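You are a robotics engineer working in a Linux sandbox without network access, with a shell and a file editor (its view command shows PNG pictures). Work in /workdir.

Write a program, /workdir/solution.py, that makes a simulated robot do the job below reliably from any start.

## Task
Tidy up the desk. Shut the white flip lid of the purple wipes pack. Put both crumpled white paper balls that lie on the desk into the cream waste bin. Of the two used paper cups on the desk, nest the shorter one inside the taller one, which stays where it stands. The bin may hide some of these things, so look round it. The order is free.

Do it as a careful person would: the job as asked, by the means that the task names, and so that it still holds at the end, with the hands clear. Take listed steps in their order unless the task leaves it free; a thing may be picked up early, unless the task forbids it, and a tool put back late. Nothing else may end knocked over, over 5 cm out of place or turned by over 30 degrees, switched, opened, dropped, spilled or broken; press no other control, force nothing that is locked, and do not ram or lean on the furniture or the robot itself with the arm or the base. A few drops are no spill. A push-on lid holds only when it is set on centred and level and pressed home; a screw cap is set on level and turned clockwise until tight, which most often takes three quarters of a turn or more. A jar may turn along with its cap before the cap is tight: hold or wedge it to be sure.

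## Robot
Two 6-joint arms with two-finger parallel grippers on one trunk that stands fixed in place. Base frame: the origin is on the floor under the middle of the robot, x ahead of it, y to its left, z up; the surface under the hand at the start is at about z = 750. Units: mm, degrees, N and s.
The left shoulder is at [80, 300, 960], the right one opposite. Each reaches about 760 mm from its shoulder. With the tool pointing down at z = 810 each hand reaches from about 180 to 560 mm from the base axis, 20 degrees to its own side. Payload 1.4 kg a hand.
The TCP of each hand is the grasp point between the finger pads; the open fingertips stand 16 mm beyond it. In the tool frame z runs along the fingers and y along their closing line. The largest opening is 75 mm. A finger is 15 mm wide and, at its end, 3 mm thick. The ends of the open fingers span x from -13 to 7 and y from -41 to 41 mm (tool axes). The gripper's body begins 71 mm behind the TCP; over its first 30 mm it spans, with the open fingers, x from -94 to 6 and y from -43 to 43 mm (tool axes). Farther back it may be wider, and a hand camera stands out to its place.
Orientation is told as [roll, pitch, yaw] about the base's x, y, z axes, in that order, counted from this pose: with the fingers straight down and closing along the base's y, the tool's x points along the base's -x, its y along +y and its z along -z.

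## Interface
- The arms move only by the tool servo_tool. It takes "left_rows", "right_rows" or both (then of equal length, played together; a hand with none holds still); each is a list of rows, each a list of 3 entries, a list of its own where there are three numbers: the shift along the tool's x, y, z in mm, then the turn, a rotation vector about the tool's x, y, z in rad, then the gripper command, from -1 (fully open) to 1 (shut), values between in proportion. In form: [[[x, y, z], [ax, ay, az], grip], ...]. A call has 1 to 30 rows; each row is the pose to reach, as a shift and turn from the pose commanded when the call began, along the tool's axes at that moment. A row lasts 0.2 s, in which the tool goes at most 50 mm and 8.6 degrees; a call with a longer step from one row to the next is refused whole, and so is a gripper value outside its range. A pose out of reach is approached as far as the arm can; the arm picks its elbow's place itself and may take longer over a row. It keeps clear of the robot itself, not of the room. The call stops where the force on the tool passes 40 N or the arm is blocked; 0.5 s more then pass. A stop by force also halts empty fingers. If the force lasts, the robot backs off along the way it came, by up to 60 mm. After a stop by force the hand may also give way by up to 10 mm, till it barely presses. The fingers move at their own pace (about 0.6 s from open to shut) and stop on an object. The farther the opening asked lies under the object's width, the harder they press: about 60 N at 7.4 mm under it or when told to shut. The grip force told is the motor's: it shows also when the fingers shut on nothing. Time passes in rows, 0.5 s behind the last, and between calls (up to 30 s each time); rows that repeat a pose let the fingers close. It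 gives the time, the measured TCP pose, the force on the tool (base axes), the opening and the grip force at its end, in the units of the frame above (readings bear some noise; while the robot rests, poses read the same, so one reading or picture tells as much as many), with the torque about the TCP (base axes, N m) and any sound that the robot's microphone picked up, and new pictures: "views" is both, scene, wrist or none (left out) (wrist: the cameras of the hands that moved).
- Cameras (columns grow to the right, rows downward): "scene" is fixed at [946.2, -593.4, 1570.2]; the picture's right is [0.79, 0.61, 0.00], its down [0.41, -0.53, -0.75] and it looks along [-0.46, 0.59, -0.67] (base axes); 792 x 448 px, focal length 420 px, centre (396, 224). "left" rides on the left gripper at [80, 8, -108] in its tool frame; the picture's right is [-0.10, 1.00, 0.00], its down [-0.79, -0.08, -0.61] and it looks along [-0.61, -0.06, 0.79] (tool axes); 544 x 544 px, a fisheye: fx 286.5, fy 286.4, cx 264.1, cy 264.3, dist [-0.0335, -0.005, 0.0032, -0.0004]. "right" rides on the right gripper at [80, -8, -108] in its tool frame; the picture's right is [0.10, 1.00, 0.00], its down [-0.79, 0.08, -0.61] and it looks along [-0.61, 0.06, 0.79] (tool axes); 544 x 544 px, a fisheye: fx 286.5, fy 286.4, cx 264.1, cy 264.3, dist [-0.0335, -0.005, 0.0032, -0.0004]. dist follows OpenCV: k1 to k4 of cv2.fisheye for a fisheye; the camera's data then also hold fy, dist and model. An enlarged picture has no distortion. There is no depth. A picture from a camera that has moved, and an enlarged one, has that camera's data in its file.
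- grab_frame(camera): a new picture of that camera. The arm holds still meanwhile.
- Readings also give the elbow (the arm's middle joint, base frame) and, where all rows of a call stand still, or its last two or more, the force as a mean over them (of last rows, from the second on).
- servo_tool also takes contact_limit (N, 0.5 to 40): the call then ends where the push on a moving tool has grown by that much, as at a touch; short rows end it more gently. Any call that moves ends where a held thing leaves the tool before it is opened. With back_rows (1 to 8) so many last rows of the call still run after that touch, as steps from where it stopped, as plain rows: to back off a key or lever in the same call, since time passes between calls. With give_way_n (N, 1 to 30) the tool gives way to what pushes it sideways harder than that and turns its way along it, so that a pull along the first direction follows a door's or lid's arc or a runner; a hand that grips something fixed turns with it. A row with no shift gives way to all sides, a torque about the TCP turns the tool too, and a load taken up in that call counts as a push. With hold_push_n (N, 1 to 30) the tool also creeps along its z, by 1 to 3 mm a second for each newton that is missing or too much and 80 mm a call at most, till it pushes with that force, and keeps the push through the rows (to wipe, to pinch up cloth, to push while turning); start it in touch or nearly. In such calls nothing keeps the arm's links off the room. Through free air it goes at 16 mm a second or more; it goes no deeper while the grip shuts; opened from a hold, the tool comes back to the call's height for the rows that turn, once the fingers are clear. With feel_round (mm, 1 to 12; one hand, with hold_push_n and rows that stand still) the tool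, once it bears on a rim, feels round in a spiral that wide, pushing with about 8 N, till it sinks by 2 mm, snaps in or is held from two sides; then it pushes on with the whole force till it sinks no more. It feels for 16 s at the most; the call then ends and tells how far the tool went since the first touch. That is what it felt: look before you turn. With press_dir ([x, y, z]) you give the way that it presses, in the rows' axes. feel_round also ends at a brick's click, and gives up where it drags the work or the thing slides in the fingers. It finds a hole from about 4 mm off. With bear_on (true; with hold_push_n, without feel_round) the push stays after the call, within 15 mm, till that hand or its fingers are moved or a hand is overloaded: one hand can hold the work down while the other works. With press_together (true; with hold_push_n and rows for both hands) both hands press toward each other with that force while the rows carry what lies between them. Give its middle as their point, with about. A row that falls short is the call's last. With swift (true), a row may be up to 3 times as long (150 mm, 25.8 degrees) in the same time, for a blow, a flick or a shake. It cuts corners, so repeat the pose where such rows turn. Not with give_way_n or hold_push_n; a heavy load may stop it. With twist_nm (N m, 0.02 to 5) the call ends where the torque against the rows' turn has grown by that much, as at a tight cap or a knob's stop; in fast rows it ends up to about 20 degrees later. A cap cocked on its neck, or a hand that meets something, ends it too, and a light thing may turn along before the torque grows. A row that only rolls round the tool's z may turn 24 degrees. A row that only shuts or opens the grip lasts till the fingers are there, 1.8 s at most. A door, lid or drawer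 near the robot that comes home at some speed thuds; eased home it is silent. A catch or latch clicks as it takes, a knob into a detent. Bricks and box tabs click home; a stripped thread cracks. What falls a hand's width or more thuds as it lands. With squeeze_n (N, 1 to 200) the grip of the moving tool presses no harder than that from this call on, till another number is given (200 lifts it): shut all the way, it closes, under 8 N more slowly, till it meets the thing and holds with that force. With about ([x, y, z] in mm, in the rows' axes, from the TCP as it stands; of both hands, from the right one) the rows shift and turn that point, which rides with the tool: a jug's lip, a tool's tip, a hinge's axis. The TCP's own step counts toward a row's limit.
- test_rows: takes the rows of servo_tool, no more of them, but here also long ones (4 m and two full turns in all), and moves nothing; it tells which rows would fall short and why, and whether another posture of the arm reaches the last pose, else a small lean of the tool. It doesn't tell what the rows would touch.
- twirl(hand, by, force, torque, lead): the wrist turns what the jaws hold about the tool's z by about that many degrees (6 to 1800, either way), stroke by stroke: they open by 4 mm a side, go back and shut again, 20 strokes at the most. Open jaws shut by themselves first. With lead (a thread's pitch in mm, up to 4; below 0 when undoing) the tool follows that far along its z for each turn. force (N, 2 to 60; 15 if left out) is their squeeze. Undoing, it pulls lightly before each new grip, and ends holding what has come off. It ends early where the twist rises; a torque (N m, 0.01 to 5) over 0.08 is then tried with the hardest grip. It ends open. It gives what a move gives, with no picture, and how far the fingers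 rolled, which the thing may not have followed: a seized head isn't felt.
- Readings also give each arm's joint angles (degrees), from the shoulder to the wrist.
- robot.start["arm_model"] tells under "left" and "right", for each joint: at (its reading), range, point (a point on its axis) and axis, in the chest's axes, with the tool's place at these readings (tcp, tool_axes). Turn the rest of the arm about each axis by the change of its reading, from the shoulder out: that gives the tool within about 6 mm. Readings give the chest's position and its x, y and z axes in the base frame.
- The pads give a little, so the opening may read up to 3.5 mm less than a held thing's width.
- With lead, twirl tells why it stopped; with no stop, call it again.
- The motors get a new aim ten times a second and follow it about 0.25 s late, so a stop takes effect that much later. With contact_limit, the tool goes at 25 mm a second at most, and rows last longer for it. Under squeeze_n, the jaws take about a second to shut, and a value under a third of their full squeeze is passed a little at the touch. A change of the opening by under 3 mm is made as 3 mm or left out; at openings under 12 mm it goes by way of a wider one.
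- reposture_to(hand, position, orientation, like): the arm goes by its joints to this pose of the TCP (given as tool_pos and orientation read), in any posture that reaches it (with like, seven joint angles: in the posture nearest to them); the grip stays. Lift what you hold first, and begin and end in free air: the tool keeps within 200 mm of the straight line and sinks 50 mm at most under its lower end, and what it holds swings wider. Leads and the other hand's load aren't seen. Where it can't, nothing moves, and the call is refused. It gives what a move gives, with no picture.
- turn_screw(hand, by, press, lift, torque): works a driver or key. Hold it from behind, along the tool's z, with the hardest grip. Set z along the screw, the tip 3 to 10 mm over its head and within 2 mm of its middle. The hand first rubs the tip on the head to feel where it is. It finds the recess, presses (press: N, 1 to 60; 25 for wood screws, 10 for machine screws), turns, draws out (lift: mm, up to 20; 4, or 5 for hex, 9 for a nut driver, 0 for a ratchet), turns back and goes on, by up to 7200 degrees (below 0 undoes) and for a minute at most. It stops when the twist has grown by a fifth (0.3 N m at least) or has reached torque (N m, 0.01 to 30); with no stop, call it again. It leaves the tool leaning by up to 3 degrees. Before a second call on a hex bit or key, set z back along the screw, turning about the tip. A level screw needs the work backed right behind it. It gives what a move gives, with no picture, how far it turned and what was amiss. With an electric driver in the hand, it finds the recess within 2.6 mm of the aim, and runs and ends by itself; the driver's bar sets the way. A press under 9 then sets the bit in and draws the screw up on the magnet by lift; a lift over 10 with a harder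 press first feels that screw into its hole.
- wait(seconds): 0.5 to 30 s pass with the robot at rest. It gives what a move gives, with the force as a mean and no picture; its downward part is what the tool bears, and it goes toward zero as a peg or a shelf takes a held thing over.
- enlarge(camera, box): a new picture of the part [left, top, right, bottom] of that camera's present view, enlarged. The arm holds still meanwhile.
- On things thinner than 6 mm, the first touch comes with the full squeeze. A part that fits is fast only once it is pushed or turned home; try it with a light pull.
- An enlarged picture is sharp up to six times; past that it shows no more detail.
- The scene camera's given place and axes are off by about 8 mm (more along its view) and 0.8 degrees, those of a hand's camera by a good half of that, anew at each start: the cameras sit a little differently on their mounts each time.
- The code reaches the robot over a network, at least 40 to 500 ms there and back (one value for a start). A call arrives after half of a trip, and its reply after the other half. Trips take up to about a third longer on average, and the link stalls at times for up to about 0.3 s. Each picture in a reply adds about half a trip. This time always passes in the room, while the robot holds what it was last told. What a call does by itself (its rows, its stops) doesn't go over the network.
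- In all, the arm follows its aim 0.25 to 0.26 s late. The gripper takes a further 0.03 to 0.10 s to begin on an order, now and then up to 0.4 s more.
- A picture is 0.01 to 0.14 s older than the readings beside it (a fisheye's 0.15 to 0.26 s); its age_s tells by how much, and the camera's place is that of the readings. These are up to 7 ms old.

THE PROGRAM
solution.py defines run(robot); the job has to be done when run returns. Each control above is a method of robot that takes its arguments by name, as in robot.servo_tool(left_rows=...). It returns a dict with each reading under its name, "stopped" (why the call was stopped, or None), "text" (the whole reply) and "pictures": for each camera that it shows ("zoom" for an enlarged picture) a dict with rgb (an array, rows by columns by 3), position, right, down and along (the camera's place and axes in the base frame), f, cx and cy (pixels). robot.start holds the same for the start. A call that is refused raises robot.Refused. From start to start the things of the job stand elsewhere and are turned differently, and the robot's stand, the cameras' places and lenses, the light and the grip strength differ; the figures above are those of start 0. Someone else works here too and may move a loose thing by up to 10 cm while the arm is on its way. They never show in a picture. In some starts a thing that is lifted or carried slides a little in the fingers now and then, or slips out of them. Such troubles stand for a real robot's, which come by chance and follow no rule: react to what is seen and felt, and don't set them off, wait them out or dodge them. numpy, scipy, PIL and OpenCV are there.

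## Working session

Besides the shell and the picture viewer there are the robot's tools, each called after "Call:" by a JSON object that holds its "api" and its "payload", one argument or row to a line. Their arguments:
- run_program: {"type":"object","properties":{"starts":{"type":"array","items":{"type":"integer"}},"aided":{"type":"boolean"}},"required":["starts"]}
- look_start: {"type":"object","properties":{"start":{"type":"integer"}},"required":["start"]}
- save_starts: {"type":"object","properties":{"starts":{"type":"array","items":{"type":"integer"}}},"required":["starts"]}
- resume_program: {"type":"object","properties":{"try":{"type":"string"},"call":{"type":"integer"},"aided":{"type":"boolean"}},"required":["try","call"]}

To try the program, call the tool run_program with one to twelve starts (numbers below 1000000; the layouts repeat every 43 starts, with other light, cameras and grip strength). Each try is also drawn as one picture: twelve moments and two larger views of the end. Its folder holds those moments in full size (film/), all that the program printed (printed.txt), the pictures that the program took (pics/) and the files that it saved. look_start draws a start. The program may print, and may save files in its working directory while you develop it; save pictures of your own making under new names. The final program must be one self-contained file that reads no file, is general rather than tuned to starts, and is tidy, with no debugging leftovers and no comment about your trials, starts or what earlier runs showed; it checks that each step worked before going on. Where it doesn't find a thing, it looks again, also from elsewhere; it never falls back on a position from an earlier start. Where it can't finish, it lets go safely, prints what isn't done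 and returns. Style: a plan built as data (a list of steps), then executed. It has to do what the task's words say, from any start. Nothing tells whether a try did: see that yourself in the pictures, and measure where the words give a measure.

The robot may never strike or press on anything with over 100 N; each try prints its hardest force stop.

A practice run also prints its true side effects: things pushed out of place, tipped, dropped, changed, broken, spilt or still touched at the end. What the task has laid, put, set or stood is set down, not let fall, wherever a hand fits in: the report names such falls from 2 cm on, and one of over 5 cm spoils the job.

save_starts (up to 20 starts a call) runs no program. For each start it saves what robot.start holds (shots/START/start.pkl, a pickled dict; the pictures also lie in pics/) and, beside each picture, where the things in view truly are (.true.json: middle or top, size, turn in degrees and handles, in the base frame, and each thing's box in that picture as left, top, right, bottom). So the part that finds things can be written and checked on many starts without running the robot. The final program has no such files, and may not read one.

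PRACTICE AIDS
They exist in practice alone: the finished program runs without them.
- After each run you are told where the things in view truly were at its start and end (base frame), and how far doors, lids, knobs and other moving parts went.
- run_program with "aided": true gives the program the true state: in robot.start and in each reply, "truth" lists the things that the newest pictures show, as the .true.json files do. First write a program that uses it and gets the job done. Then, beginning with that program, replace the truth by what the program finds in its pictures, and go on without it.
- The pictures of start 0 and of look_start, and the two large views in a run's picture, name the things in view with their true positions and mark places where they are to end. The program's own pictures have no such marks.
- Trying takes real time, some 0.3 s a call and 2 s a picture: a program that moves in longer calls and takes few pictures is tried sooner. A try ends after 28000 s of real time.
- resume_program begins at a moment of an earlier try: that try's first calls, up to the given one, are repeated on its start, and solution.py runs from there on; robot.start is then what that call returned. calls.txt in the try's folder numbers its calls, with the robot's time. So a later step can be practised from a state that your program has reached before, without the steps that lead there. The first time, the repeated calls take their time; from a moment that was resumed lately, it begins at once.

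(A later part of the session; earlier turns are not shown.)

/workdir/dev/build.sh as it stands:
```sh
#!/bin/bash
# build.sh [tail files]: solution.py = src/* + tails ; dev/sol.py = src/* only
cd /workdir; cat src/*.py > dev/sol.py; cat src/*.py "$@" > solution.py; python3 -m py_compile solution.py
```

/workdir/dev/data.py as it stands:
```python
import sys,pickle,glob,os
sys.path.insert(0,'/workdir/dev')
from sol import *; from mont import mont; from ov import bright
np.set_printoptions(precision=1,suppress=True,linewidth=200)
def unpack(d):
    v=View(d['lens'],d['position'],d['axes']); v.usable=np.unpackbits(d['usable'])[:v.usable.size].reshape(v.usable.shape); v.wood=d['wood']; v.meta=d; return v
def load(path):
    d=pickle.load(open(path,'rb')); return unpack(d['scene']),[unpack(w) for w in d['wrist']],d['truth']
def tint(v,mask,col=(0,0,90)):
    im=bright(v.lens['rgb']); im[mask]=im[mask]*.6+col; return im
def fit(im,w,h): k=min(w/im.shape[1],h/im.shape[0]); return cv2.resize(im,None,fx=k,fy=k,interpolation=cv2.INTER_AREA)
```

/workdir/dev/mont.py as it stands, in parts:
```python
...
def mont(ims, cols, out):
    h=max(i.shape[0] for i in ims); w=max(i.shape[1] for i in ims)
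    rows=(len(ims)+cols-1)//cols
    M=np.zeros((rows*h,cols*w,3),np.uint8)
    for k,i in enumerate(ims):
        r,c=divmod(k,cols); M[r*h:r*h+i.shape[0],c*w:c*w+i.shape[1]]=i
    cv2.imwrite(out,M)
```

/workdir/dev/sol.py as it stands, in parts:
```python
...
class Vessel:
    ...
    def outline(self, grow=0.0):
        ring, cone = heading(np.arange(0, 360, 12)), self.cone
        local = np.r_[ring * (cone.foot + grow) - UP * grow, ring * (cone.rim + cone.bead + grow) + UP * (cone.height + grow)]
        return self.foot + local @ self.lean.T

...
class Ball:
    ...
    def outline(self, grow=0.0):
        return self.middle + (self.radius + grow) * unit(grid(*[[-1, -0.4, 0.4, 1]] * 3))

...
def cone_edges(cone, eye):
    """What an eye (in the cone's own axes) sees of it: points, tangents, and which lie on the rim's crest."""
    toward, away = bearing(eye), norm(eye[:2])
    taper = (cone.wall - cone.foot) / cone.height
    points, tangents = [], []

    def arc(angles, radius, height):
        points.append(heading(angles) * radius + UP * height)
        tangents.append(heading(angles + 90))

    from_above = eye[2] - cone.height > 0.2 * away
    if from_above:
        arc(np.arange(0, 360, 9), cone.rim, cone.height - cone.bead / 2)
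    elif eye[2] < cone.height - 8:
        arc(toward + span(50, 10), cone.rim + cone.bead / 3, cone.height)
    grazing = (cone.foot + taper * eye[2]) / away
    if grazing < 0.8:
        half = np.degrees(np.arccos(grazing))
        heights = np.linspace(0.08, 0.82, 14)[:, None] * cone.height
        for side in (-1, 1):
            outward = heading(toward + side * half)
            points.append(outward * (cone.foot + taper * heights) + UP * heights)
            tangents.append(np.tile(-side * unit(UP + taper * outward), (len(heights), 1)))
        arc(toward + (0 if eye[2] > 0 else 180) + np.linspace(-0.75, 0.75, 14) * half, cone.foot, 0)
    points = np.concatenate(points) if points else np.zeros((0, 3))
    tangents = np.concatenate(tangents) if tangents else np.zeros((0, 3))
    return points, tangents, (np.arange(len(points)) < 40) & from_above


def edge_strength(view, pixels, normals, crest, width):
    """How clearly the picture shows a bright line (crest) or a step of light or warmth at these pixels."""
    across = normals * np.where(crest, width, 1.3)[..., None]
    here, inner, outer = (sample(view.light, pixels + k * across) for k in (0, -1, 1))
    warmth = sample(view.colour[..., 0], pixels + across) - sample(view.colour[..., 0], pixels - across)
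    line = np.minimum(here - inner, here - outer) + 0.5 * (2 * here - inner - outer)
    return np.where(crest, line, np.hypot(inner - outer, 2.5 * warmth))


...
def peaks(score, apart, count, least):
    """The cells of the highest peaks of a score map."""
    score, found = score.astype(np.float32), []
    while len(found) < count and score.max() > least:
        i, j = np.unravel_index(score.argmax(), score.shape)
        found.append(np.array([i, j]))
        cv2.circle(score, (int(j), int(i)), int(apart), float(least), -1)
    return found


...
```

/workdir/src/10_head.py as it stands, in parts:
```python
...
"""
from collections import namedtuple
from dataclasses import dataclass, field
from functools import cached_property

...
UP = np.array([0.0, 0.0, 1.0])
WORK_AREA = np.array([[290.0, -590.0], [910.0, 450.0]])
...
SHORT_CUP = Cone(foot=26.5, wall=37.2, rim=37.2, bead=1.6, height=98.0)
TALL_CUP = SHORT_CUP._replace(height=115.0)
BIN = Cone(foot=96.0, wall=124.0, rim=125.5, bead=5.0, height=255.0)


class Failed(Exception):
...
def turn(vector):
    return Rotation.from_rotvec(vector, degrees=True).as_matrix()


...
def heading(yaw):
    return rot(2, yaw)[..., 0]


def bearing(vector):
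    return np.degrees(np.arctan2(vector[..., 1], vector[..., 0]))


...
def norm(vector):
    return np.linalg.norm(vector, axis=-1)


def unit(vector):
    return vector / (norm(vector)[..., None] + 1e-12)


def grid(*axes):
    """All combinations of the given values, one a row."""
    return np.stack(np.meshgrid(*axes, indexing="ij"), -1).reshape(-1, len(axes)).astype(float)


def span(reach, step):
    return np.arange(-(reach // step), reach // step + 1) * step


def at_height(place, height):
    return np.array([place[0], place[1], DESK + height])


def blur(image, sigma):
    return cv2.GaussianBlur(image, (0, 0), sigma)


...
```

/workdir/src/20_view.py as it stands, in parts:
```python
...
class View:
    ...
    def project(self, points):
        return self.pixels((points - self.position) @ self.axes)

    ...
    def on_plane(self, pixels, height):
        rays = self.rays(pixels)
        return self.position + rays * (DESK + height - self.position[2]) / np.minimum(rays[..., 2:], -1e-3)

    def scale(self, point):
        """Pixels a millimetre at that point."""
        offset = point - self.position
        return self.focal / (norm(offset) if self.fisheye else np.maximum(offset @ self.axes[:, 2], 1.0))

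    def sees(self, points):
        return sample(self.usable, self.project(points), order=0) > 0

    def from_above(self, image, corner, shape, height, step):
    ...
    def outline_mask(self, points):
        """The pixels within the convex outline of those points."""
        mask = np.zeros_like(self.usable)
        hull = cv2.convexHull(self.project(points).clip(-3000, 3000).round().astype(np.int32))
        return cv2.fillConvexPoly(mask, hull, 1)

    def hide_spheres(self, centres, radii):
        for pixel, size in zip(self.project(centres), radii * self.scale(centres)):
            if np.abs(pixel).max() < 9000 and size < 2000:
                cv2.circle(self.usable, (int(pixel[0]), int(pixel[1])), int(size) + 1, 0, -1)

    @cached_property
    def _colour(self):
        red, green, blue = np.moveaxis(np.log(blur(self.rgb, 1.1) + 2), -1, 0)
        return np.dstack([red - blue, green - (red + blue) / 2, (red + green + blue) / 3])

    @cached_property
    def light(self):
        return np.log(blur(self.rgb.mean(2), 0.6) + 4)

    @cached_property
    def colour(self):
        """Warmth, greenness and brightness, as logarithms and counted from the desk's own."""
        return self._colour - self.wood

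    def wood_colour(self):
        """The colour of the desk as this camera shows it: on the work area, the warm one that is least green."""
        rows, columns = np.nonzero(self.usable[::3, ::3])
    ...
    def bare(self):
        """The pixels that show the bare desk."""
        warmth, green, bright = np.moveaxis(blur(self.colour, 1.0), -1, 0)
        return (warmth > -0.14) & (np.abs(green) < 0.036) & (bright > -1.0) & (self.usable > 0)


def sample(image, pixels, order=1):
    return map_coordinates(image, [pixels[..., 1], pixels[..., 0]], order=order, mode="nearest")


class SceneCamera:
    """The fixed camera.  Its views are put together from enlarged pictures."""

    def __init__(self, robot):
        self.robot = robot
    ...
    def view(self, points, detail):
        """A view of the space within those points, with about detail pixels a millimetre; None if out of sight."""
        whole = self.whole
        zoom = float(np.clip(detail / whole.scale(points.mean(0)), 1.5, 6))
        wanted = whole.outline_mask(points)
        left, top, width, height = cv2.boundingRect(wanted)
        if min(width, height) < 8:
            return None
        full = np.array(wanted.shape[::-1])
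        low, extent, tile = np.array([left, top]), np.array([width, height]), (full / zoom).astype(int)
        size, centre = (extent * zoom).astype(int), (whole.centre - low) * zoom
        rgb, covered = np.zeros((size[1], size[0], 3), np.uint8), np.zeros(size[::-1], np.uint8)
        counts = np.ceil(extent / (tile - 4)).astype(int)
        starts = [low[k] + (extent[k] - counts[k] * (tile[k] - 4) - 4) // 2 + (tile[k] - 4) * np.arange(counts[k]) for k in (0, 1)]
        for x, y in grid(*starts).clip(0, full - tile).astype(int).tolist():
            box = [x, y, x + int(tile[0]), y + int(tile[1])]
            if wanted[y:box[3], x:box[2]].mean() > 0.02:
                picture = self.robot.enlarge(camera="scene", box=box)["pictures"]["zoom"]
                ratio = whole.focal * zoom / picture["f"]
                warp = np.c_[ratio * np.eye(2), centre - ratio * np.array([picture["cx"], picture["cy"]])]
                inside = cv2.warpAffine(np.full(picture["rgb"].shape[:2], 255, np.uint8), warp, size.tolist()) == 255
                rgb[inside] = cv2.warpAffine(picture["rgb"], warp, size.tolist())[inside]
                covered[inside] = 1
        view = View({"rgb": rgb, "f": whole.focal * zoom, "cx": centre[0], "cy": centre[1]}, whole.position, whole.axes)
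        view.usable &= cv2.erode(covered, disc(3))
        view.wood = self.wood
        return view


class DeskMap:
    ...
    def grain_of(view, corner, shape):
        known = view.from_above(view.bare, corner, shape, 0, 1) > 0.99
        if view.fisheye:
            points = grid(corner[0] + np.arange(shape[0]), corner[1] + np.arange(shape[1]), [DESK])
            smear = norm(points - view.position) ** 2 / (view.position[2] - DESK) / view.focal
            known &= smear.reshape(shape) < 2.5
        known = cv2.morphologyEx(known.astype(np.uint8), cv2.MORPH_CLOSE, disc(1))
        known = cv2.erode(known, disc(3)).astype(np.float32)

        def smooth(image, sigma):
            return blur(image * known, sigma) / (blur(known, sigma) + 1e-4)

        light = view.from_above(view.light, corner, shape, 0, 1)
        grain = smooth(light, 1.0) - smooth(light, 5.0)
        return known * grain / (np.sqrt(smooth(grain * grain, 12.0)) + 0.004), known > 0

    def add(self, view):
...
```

View /workdir/dev/a.png

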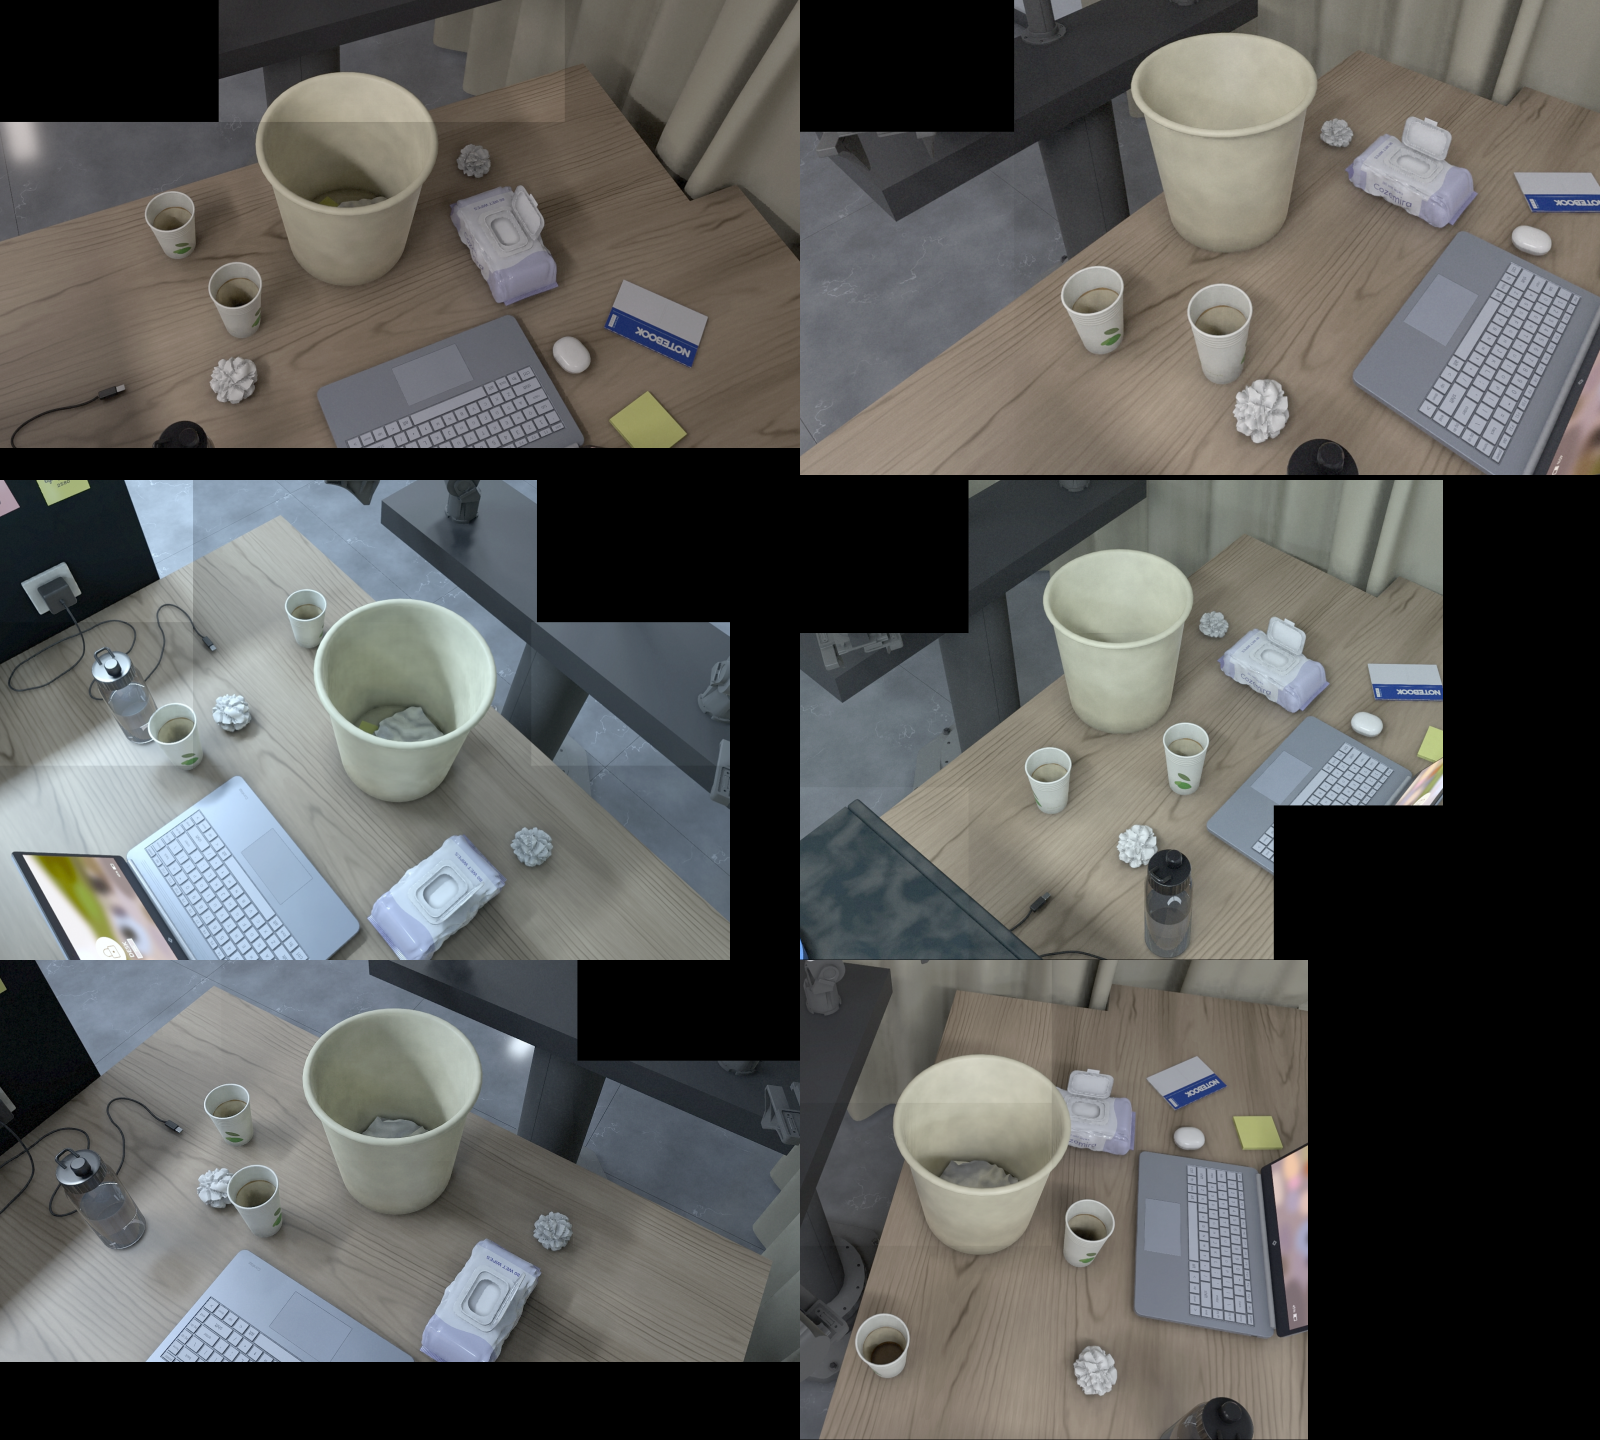

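```bash
cd /workdir; python - <<'E'
s=open('/workdir/src/20_view.py').read()
s=s.replace('''rgb, covered = np.zeros((size[1], size[0], 3), np.uint8), np.zeros(size[::-1], np.uint8)''','''rgb, covered = np.zeros((size[1], size[0], 3), np.float32), np.zeros(size[::-1], np.uint8)''')
s=s.replace('''                rgb[inside] = cv2.warpAffine(picture["rgb"], warp, size.tolist())[inside]
''','''                small = cv2.resize(picture["rgb"], tile.tolist(), interpolation=cv2.INTER_AREA)
                exposure = np.median((small.mean(2) + 1) / (whole.rgb[y:box[3], x:box[2]].mean(2) + 1))
                rgb[inside] = cv2.warpAffine(picture["rgb"], warp, size.tolist())[inside] / exposure
''')
a=s.index('    def hide_spheres'); b=s.index('    @cached_property\n    def _colour')
s=s[:a]+'''    def without(self, things, grow=3.0):
        """The same view, in which the pixels of those things are of no use."""
        view = copy(self)
        view.usable = self.usable.copy()
        for thing in things:
            view.usable[self.outline_mask(thing.outline(grow)) > 0] = 0
        return view

'''+s[b:]
s=s.replace('''        return (warmth > -0.14) & (np.abs(green) < 0.036) & (bright > -1.0) & (self.usable > 0)
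''','''        return (warmth > -0.14) & (np.abs(green) < 0.036) & (bright > -1.0)

    @cached_property
    def white(self):
        warmth, green, bright = np.moveaxis(self.colour, -1, 0)
        return (warmth < -0.14) & (warmth > -0.62) & (green < 0.03) & (bright > -0.7)

    @cached_property
    def purple(self):
        return self.white & (self.colour[..., 1] < -0.065) & (self.colour[..., 0] < -0.27)
''')
s=s.replace("known = view.from_above(view.bare, corner, shape, 0, 1) > 0.99","known = view.from_above(view.bare & view.usable, corner, shape, 0, 1) > 0.99")
open('/workdir/src/20_view.py','w').write(s)
s=open('/workdir/src/10_head.py').read()
s=s.replace("from collections import namedtuple\n","from collections import namedtuple\nfrom copy import copy\n")
open('/workdir/src/10_head.py','w').write(s)
E
cat > src/30_find.py <<'E'
# ---------------------------------------------------------------- finding things

def peaks(score, apart, count, least):
    """The cells of the highest peaks of a score map."""
    score, found = score.astype(np.float32), []
    while len(found) < count and score.max() > least:
        i, j = np.unravel_index(score.argmax(), score.shape)
        found.append(np.array([i, j]))
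        cv2.circle(score, (int(j), int(i)), int(apart), least - 1.0, -1)
    return found


def work_area_cells(step):
    return tuple(((WORK_AREA[1] - WORK_AREA[0]) / step).astype(int))


def cone_edges(cone, eye):
    """What an eye (in the cone's own axes) sees of it: points, tangents, and which lie on the rim's crest."""
    toward, away = bearing(eye), norm(eye[:2])
    taper = (cone.wall - cone.foot) / cone.height
    points, tangents = [np.zeros((0, 3))], [np.zeros((0, 3))]

    def arc(angles, radius, height):
        points.append(heading(angles) * radius + UP * height)
        tangents.append(heading(angles + 90))

    from_above = eye[2] - cone.height > 0.15 * away
    if from_above:
        arc(np.arange(0, 360, 9), cone.rim, cone.height - cone.bead / 2)
    elif eye[2] < cone.height + 0.04 * away:
        arc(toward + span(60, 8), cone.rim + cone.bead / 3, cone.height)
    grazing = (cone.foot + taper * eye[2]) / away
    if grazing < 0.8:
        half = np.degrees(np.arccos(grazing))
        heights = np.linspace(0.08, 0.82, 14)[:, None] * cone.height
        for side in (-1, 1):
            outward = heading(toward + side * half)
            points.append(outward * (cone.foot + taper * heights) + UP * heights)
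            tangents.append(np.tile(unit(UP + taper * outward), (len(heights), 1)))
        arc(toward + (0 if eye[2] > 0 else 180) + np.linspace(-0.75, 0.75, 14) * half, cone.foot, 0)
    points, tangents = np.concatenate(points), np.concatenate(tangents)
    return points, tangents, (np.arange(len(points)) < 40) & from_above


def edge_strength(view, pixels, normals, crest, width):
    """How clearly the picture shows a bright line (crest) or a step of light or warmth at these pixels."""
    across = normals * np.where(crest, width, 1.3)[..., None]
    here, inner, outer = (sample(view.light, pixels + k * across) for k in (0, -1, 1))
    warmth = sample(view.colour[..., 0], pixels + across) - sample(view.colour[..., 0], pixels - across)
    line = np.minimum(here - inner, here - outer) + 0.5 * (2 * here - inner - outer)
    return np.where(crest, line, np.hypot(inner - outer, 1.5 * warmth))


def fit_vessel(view, guess, doubt):
    """Fit a vessel to its edges in the view.  Gives the vessel and the share of its edges that were found.

    doubt tells how far the guess may be off along x, y, z and in its lean about x, y."""
    cone, doubt = guess.cone, np.asarray(doubt, float)
    free, waist = doubt > 0, UP * cone.height / 2

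    def placed(change):
        full = np.zeros(5)
        full[free] = change
        lean = turn([full[3], full[4], 0]) @ guess.lean
        return Vessel(cone, guess.middle + full[:3] - lean @ waist, lean)

    def edges(vessel):
        local, tangents, crest = cone_edges(cone, (view.position - vessel.foot) @ vessel.lean)
        points = vessel.foot + local @ vessel.lean.T
        along = unit(view.project(points + 0.1 * tangents @ vessel.lean.T) - view.project(points))
        return local, points, along[:, ::-1] * [1, -1], crest, np.maximum(1.9 * cone.bead * view.scale(points), 1.6)

    _, points, normals, crest, width = edges(guess)
    shifts = grid(*[span(reach, max(1.5 / view.scale(guess.middle), reach / 12)) for reach in doubt[:3]])
    pixels = view.project(points + shifts[:, None])
    strength = np.sqrt(edge_strength(view, pixels, normals, crest, width).clip(0, 0.5))
    change = np.zeros(free.sum())
    change[:free[:3].sum()] = shifts[np.where(view.shows(pixels), strength, 0.3).sum(1).argmax()][free[:3]]

    for reach in (9, 6, 4, 3, 3) if free[3:].any() else (4, 3, 3):
        local, points, normals, crest, width = edges(placed(change))
        offsets = span(reach, 0.2)
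        pixels = view.project(points)[:, None] + offsets[:, None] * normals[:, None]
        strength = edge_strength(view, pixels, normals[:, None], crest[:, None], width[:, None])
        best, seen = strength.argmax(1), view.shows(pixels).all(1)
        keep = seen & (strength.max(1) > 0.08) & (best > 0) & (best < len(offsets) - 1)
        found = pixels[np.arange(len(best)), best]

        def misfit(trial):
            vessel = placed(trial)
            gaps = ((view.project(vessel.foot + local @ vessel.lean.T) - found) * normals).sum(1)
            return np.r_[gaps[keep], trial / doubt[free]]

        fit = least_squares(misfit, change, loss="cauchy", f_scale=0.7)
        change = fit.x
    slack = 0.8 + 0.3 * cone.bead * view.scale(guess.middle)
    return placed(change), (np.abs(fit.fun[:-len(change)]) < slack).sum() / max(seen.sum(), 32)


def rim_candidates(view, cone, count):
    """Standing vessels whose rim, a bright ring, seems to show in the view."""
    step = cone.bead
    margin, inner = int(cone.rim / step) + 5, work_area_cells(step)
    plane = (WORK_AREA[0] - margin * step, np.add(inner, 2 * margin), cone.height, step)
    light = view.from_above(blur(view.light, 0.4 * step * view.scale(at_height(WORK_AREA.mean(0), 0))), *plane)
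    known = view.from_above(view.usable, *plane) > 0.99
    score = np.zeros(inner, np.float32)
    for outward in heading(np.arange(0, 360, 7.5))[:, :2]:
        corners = [margin + np.round(outward * (cone.rim / step + k)).astype(int) for k in (-2.6, 0, 2.6)]
        parts = [np.s_[i:i + inner[0], j:j + inner[1]] for i, j in corners]
        inside, crest, outside = (light[part] for part in parts)
        score += np.minimum(crest - inside, crest - outside).clip(-0.04, 0.1) * (known[parts[0]] & known[parts[2]]) / 48
    return [Vessel(cone, at_height(WORK_AREA[0] + step * cell, 0)) for cell in peaks(score, cone.rim / step, count, 0.008)]


def share_inside(view, thing, wanted):
    inside = (view.outline_mask(thing.outline()) & view.usable) > 0
    return wanted[inside].mean() if inside.any() else 0.0


def find_bin(view):
    """The cream bin, or None."""
    cream = (view.colour[..., 1] > 0.025) & (view.colour[..., 0] > -0.25)
    fits = [fit_vessel(view, guess, [16, 16, 0, 0, 0]) for guess in rim_candidates(view, BIN, 4)]
    fits = [fit for fit in fits if fit[1] > 0.35 and share_inside(view, fit[0], cream) > 0.6]
    return max(fits, key=lambda fit: fit[1])[0] if fits else None


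def find_cups(view):
    """For each standing cup in the view, its fits as the short cup and as the tall one."""
    cups = []
    for guess in rim_candidates(view, SHORT_CUP._replace(height=106.0), 5):
        rim = view.project(guess.foot + UP * guess.cone.height)
        fits = [fit_vessel(view, Vessel(cone, at_height(view.on_plane(rim, cone.height), 0)), [7, 7, 0, 0, 0])
                for cone in (SHORT_CUP, TALL_CUP)]
        if max(share for _, share in fits) > 0.55:
            cups.append(fits)
    return cups


def find_balls(view):
    """Crumpled white balls: round patches of paper colour, full of creases that run every way."""
    step = 2.0
    plane = (WORK_AREA[0], work_area_cells(step), BALL_HEIGHT * 28, step)
    creased = view.creased * view.white
    score = blur(view.from_above(np.minimum(creased, 0.03) * view.usable, *plane), 6)
    balls = []
    for cell in peaks(score, 20, 12, 0.005):
        ball = fit_ball(view, at_height(WORK_AREA[0] + step * cell, plane[2]))
        if ball and all(norm(ball[0].middle - other[0].middle) > 30 for other in balls):
            balls.append(ball)
    return balls


def fit_ball(view, near):
    """The ball whose outline best parts paper from desk round that place, or None."""
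    ray = unit(near - view.position)
    sideways = unit(np.cross(UP, ray))
    axes, reach = np.array([sideways, np.cross(ray, sideways)]), 72
    pixels = view.project(near + grid(span(reach, 1), span(reach, 1)) @ axes).reshape(2 * reach + 1, -1, 2)
    seen, white, bare, creased = (sample(layer.astype(np.float32), pixels) for layer in (view.usable, view.white, view.bare, view.creased))
    paper = seen * (white * np.minimum(creased / 0.012, 1) - bare)
    radial = norm(grid(span(46, 1), span(46, 1))).reshape(93, 93)
    fits = []
    for radius in range(18, 39):
        kernel = (radial < radius) * (radial > radius - 12) - 1.0 * (radial >= radius) * (radial < radius + 7)
        score = cv2.matchTemplate(paper, kernel.astype(np.float32), cv2.TM_CCORR) / radius
        fits.append((score.max(), radius, np.unravel_index(score.argmax(), score.shape)))
    _, radius, (i, j) = max(fits)
    part = np.s_[i:i + 93, j:j + 93]
    inside, around = radial < radius - 3, (radial > radius + 3) & (radial < radius + 10)
    visible = seen[part] > 0.99
    if (visible & inside).sum() < 0.3 * inside.sum():
        return None
    centre = near + (np.array([i, j]) + 46 - reach) @ axes
    middle = view.on_plane(view.project(centre), BALL_HEIGHT * radius)
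    radius = radius * norm(middle - view.position) / norm(centre - view.position)
    return Ball(middle, radius), dict(seen=(visible & inside).sum() / inside.sum(), white=white[part][visible & inside].mean(),
        crease=np.percentile(creased[part][visible & inside], 25) * 100, bare=bare[part][visible & around].mean(), calm=np.median(creased[part][visible & around]) * 100)


E
python - <<'E'
s=open('/workdir/src/20_view.py').read()
s=s.replace('''    def sees(self, points):
        return sample(self.usable, self.project(points), order=0) > 0
''','''    def shows(self, pixels):
        return sample(self.usable, pixels, order=0) > 0
''')
s=s.replace('''    @cached_property
    def purple(self):''','''    @cached_property
    def creased(self):
        """How much the light changes in the direction in which it changes least."""
        down, right = np.gradient(blur(self.light, 0.7))
        a, b, c = (blur(product, 3.0) for product in (down * down, down * right, right * right))
        return np.sqrt(np.maximum((a + c) / 2 - np.hypot((a - c) / 2, b), 0))

    @cached_property
    def purple(self):''')
open('/workdir/src/20_view.py','w').write(s)
s=open('/workdir/src/10_head.py').read()
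s=s.replace("height=255.0)\n","height=255.0)\nBALL_HEIGHT = 0.72  # of a ball's middle over the desk, in radii\n")
open('/workdir/src/10_head.py','w').write(s)
E
bash dev/build.sh; cat > dev/t_find.py <<'E'
from data import *
import time
def tr(T,name): return [np.array(t['centre']) for t in T if t['name']==name]
if __name__=='__main__':
  for p in sorted(glob.glob('/workdir/runs/00[89]*/data.pkl')):
    v,W,T=load(p); t=time.time(); b=find_bin(v); cups=find_cups(v)
    print(p.split('/')[3],'bin',None if b is None else (b.foot-tr(T,'waste bin')[0])[:2],*['| %s %.2f %.2f'%(f[0][0].foot[:2].round(),f[0][1],f[1][1]) for f in cups],'true S',tr(T,'used paper cup')[0][:2],'T',tr(T,'tall used paper cup')[0][:2],round(time.time()-t,1))
    things=[b]+[max(f,key=lambda x:x[1])[0] for f in cups]
    for ball,f in find_balls(v.without([t for t in things if t])):
        d=min(norm((ball.middle-c)[:2]) for c in tr(T,'paper ball'))
        if d<40 or (f['bare']>.3 and f['white']>.7): print('    ','BALL' if d<40 else 'no  ',ball.middle,'r %.0f'%ball.radius,*['%s %.2f'%kv for kv in f.items()])
E
python dev/t_find.py
```

```text
008_start0 bin [ 5.1 -1. ] | [ 486. -306.] 0.99 0.45 | [ 675. -148.] 0.49 0.99 true S [ 481. -304.] T [ 674. -156.] 0.4
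     BALL [496.1 203.8 770.2] r 28 seen 1.00 white 1.00 crease 3.01 bare 0.99 calm 1.44
     BALL [ 727.5 -303.4  773.8] r 33 seen 1.00 white 1.00 crease 1.95 bare 0.99 calm 0.69
008_start13 bin [  4.  -11.1] | [ 468. -395.] 0.83 0.48 | [ 622. -255.] 0.52 0.77 | [ 778. -504.] 0.56 0.40 true S [ 465. -382.] T [ 628. -238.] 0.3
     BALL [447.4 142.6 771.6] r 30 seen 1.00 white 1.00 crease 3.35 bare 1.00 calm 1.25
     BALL [ 676.1 -360.8  774.5] r 34 seen 1.00 white 1.00 crease 2.49 bare 0.98 calm 0.82
     no   [529.2 151.  764.4] r 20 seen 1.00 white 1.00 crease 1.12 bare 0.45 calm 0.81
     no   [530.6  75.3 765.1] r 21 seen 1.00 white 1.00 crease 0.48 bare 0.51 calm 0.75
     no   [666.8  72.3 763.7] r 19 seen 1.00 white 0.97 crease 0.95 bare 0.33 calm 0.51
009_start1 bin [-6.1 -0. ] | [ 610. -308.] 0.65 0.96 | [ 449. -363.] 0.99 0.45 true S [ 455. -365.] T [ 627. -309.] 0.2
     BALL [490.9 149.4 771.6] r 30 seen 1.00 white 0.98 crease 3.45 bare 0.96 calm 1.38
     BALL [ 714.4 -349.2  774.5] r 34 seen 1.00 white 1.00 crease 2.53 bare 1.00 calm 0.85
009_start10 bin [-3.9 -8.7] | [ 646. -238.] 0.55 0.70 | [ 752. -141.] 0.43 0.67 true S [ 647. -226.] T [ 757. -123.] 0.3
     BALL [543.9 253.  771.6] r 30 seen 1.00 white 1.00 crease 3.45 bare 1.00 calm 1.12
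     BALL [ 773.9 -259.1  775.2] r 35 seen 1.00 white 1.00 crease 2.33 bare 0.99 calm 0.60
     no   [627.5 255.9 764.4] r 20 seen 1.00 white 1.00 crease 1.10 bare 0.49 calm 0.80
     no   [ 870.3 -477.1  768.7] r 26 seen 1.00 white 0.78 crease 1.05 bare 0.32 calm 3.52
     no   [ 889.  -395.3  774.5] r 34 seen 1.00 white 0.86 crease 0.74 bare 0.70 calm 1.29
     no   [ 368.9 -301.   775.2] r 34 seen 1.00 white 0.99 crease 0.57 bare 0.30 calm 0.56
     no   [628.  182.3 765.1] r 21 seen 1.00 white 1.00 crease 0.35 bare 0.53 calm 0.61
009_start15 bin [ 0.3 -1.4] | [ 455. -309.] 0.89 0.46 | [ 772. -246.] 0.68 0.78 true S [ 453. -311.] T [ 775. -236.] 0.3
     BALL [443.3 252.9 771.6] r 30 seen 1.00 white 0.99 crease 2.92 bare 1.00 calm 0.79
     BALL [ 671.8 -247.3  773.8] r 33 seen 1.00 white 0.97 crease 2.65 bare 0.99 calm 0.80
009_start18 bin [ 16.5 -13.4] | [ 608. -330.] 0.90 0.50 | [ 745. -138.] 0.67 1.00 true S [ 590. -317.] T [ 738. -137.] 0.3
     BALL [557.1 188.4 770.9] r 29 seen 1.00 white 1.00 crease 2.95 bare 1.00 calm 1.24
     BALL [ 790.1 -312.5  774.5] r 34 seen 1.00 white 1.00 crease 2.16 bare 0.85 calm 0.89
     no   [672.3 123.5 777.4] r 38 seen 1.00 white 0.96 crease 0.69 bare 0.50 calm 0.98
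     no   [ 893.7 -362.2  773. ] r 32 seen 1.00 white 0.79 crease 1.18 bare 0.49 calm 1.00
     no   [697.3 243.8 777.4] r 38 seen 1.00 white 0.99 crease 0.37 bare 0.44 calm 1.23
     no   [657.6 196.1 773. ] r 32 seen 1.00 white 1.00 crease 0.68 bare 0.32 calm 0.76
009_start22 bin [-10.8  -5.1] | [ 602. -419.] 0.93 0.72 | [ 707. -266.] 0.45 0.96 true S [ 612. -410.] T [ 720. -250.] 0.3
     BALL [479.5 152.9 771.6] r 30 seen 1.00 white 1.00 crease 3.82 bare 1.00 calm 1.28
     BALL [ 713.3 -356.2  773.8] r 33 seen 0.78 white 1.00 crease 2.92 bare 0.99 calm 0.82
     no   [571.1 149.7 767.3] r 24 seen 1.00 white 0.98 crease 1.38 bare 0.48 calm 1.11
     no   [585.6  92.7 775.2] r 35 seen 1.00 white 0.99 crease 0.49 bare 0.47 calm 0.74
     no   [ 853.8 -393.6  777.4] r 37 seen 1.00 white 0.95 crease 0.37 bare 0.55 calm 0.40
009_start27 bin [-8.4 -3.8] | [622. -96.] 0.67 0.77 | [ 352. -340.] 0.72 0.51 true S [ 359. -340.] T [631. -98.] 0.3
     BALL [ 659.2 -302.6  773.8] r 33 seen 1.00 white 1.00 crease 2.28 bare 1.00 calm 0.73
009_start29 bin [12.6 -3.2] | [ 828. -275.] 0.56 0.95 | [ 414. -310.] 0.95 0.38 true S [ 402. -307.] T [ 825. -272.] 0.3
     BALL [509.2 196.2 770.9] r 29 seen 1.00 white 0.99 crease 3.67 bare 1.00 calm 1.53
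     BALL [ 733.1 -304.7  773.8] r 33 seen 1.00 white 1.00 crease 2.36 bare 0.97 calm 0.97
     no   [622.2 130.5 777.4] r 38 seen 1.00 white 0.94 crease 0.74 bare 0.51 calm 1.17
     no   [647.8 233.5 777.4] r 38 seen 1.00 white 0.99 crease 0.51 bare 0.36 calm 1.42
009_start9 bin [-0.1  2.8] | [ 532. -347.] 0.72 0.51 | [ 676. -268.] 0.55 0.85 true S [ 535. -347.] T [ 687. -276.] 0.3
     BALL [542.  207.4 770.9] r 29 seen 1.00 white 1.00 crease 3.01 bare 1.00 calm 1.42
     BALL [ 773.  -302.4  774.5] r 34 seen 1.00 white 1.00 crease 1.91 bare 1.00 calm 0.90
     no   [693.5 280.9 777.4] r 39 seen 1.00 white 1.00 crease 0.37 bare 0.37 calm 1.24
     no   [666.4 300.4 775.2] r 34 seen 1.00 white 0.99 crease 0.35 bare 0.50 calm 1.32
     no   [784.2 142.4 773. ] r 31 seen 1.00 white 0.95 crease 0.75 bare 0.43 calm 0.91
     no   [640.9 222.4 771.6] r 30 seen 1.00 white 1.00 crease 0.68 bare 0.36 calm 0.94
     no   [649.3 144.1 775.2] r 36 seen 1.00 white 0.97 crease 0.77 bare 0.52 calm 1.16
```

```bash
cd /workdir; python - <<'E'
s=open('/workdir/src/30_find.py').read()
s=s.replace('''        fits = [fit_vessel(view, Vessel(cone, at_height(view.on_plane(rim, cone.height), 0)), [7, 7, 0, 0, 0])
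                for cone in (SHORT_CUP, TALL_CUP)]
''','''        fits = [fit_standing(view, Vessel(cone, at_height(view.on_plane(rim, cone.height), 0)), 7)
                for cone in (SHORT_CUP, TALL_CUP)]
''')
s=s.replace("fits = [fit_vessel(view, guess, [16, 16, 0, 0, 0]) for guess in rim_candidates(view, BIN, 4)]","fits = [fit_standing(view, guess, 16) for guess in rim_candidates(view, BIN, 4)]")
s=s.replace('''def rim_candidates(''','''def fit_standing(view, guess, doubt):
    """Fit a vessel that stands on the desk, though the view may show everything a little too large or small."""
    rough, _ = fit_vessel(view, guess, [doubt, doubt, 0, 0, 0])
    vessel, share = fit_vessel(view, rough, [0.012 * norm(view.position - rough.foot)] * 3 + [0, 0], search=False)
    return Vessel(guess.cone, view.on_plane(view.project(vessel.foot), 0)), share


def rim_candidates(''')
s=s.replace("def fit_vessel(view, guess, doubt):","def fit_vessel(view, guess, doubt, search=True):")
s=s.replace('''    _, points, normals, crest, width = edges(guess)
    shifts = grid(*[span(reach, max(1.5 / view.scale(guess.middle), reach / 12)) for reach in doubt[:3]])
    pixels = view.project(points + shifts[:, None])
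    strength = np.sqrt(edge_strength(view, pixels, normals, crest, width).clip(0, 0.5))
    change = np.zeros(free.sum())
    change[:free[:3].sum()] = shifts[np.where(view.shows(pixels), strength, 0.3).sum(1).argmax()][free[:3]]
''','''    change = np.zeros(free.sum())
    if search:
        _, points, normals, crest, width = edges(guess)
        shifts = grid(*[span(reach, max(1.5 / view.scale(guess.middle), reach / 12)) for reach in doubt[:3]])
        pixels = view.project(points + shifts[:, None])
        strength = np.sqrt(edge_strength(view, pixels, normals, crest, width).clip(0, 0.5))
        change[:free[:3].sum()] = shifts[np.where(view.shows(pixels), strength, 0.3).sum(1).argmax()][free[:3]]
''')
open('/workdir/src/30_find.py','w').write(s)
E
sed -i 's/BALL_HEIGHT = 0.72/BALL_HEIGHT = 0.66/' src/10_head.py; bash dev/build.sh; cat >> dev/data.py <<'E'
def show(v,ves,im=None,col=(0,0,255),r=5):
    im=bright(v.lens['rgb']) if im is None else im
    P=ves.foot+cone_edges(ves.cone,(v.position-ves.foot)@ves.lean)[0]@ves.lean.T
    for u in v.project(P): cv2.circle(im,(int(u[0]*8),int(u[1]*8)),r,col,-1,cv2.LINE_AA,3)
    return im
def crop(v,im,p,h,size=300):
    u=v.project(p); k=size/(2*h*v.scale(p)); return cv2.warpAffine(im,np.array([[k,0,size/2-k*u[0]],[0,k,size/2-k*u[1]]]),(size,size),flags=cv2.INTER_CUBIC)
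E
cat > dev/t3.py <<'E'
from t_find import *
ims=[]
for p in sorted(glob.glob('/workdir/runs/00[89]*/data.pkl')):
    v,W,T=load(p); cups=find_cups(v)
    print(p.split('/')[3],*['| %s %.2f %.2f'%(f[0][0].foot[:2].round(),f[0][1],f[1][1]) for f in cups],'true S',tr(T,'used paper cup')[0][:2])
    if p.split('/')[3][9:] in('10','15','27','13'):
        for f in cups[:2]: ims.append(crop(v,show(v,f[1][0],show(v,f[0][0]),(255,0,0)),f[0][0].middle,80))
mont(ims,4,'/workdir/dev/a.png')
E
python dev/t3.py
```

```text
008_start0 | [ 486. -306.] 0.99 0.78 | [ 675. -150.] 0.76 0.99 true S [ 481. -304.]
008_start13 | [ 468. -394.] 0.89 0.72 | [ 623. -255.] 0.70 0.87 true S [ 465. -382.]
009_start1 | [ 610. -308.] 0.68 0.96 | [ 449. -363.] 0.99 0.87 true S [ 455. -365.]
009_start10 | [ 647. -237.] 0.88 0.68 | [ 752. -139.] 0.44 0.95 true S [ 647. -226.]
009_start15 | [ 455. -310.] 0.91 0.76 | [ 772. -245.] 0.71 0.79 true S [ 453. -311.]
009_start18 | [ 608. -330.] 0.91 0.77 | [ 746. -138.] 0.76 0.96 true S [ 590. -317.]
009_start22 | [ 602. -419.] 0.99 0.74 | [ 706. -265.] 0.76 0.93 true S [ 612. -410.]
009_start27 | [622. -96.] 0.71 0.96 | [ 353. -340.] 0.96 0.54 true S [ 359. -340.]
009_start29 | [ 830. -274.] 0.68 0.94 | [ 414. -310.] 0.95 0.77 true S [ 402. -307.]
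009_start9 | [ 533. -347.] 1.00 0.77 | [ 679. -268.] 0.65 0.96 true S [ 535. -347.]
```

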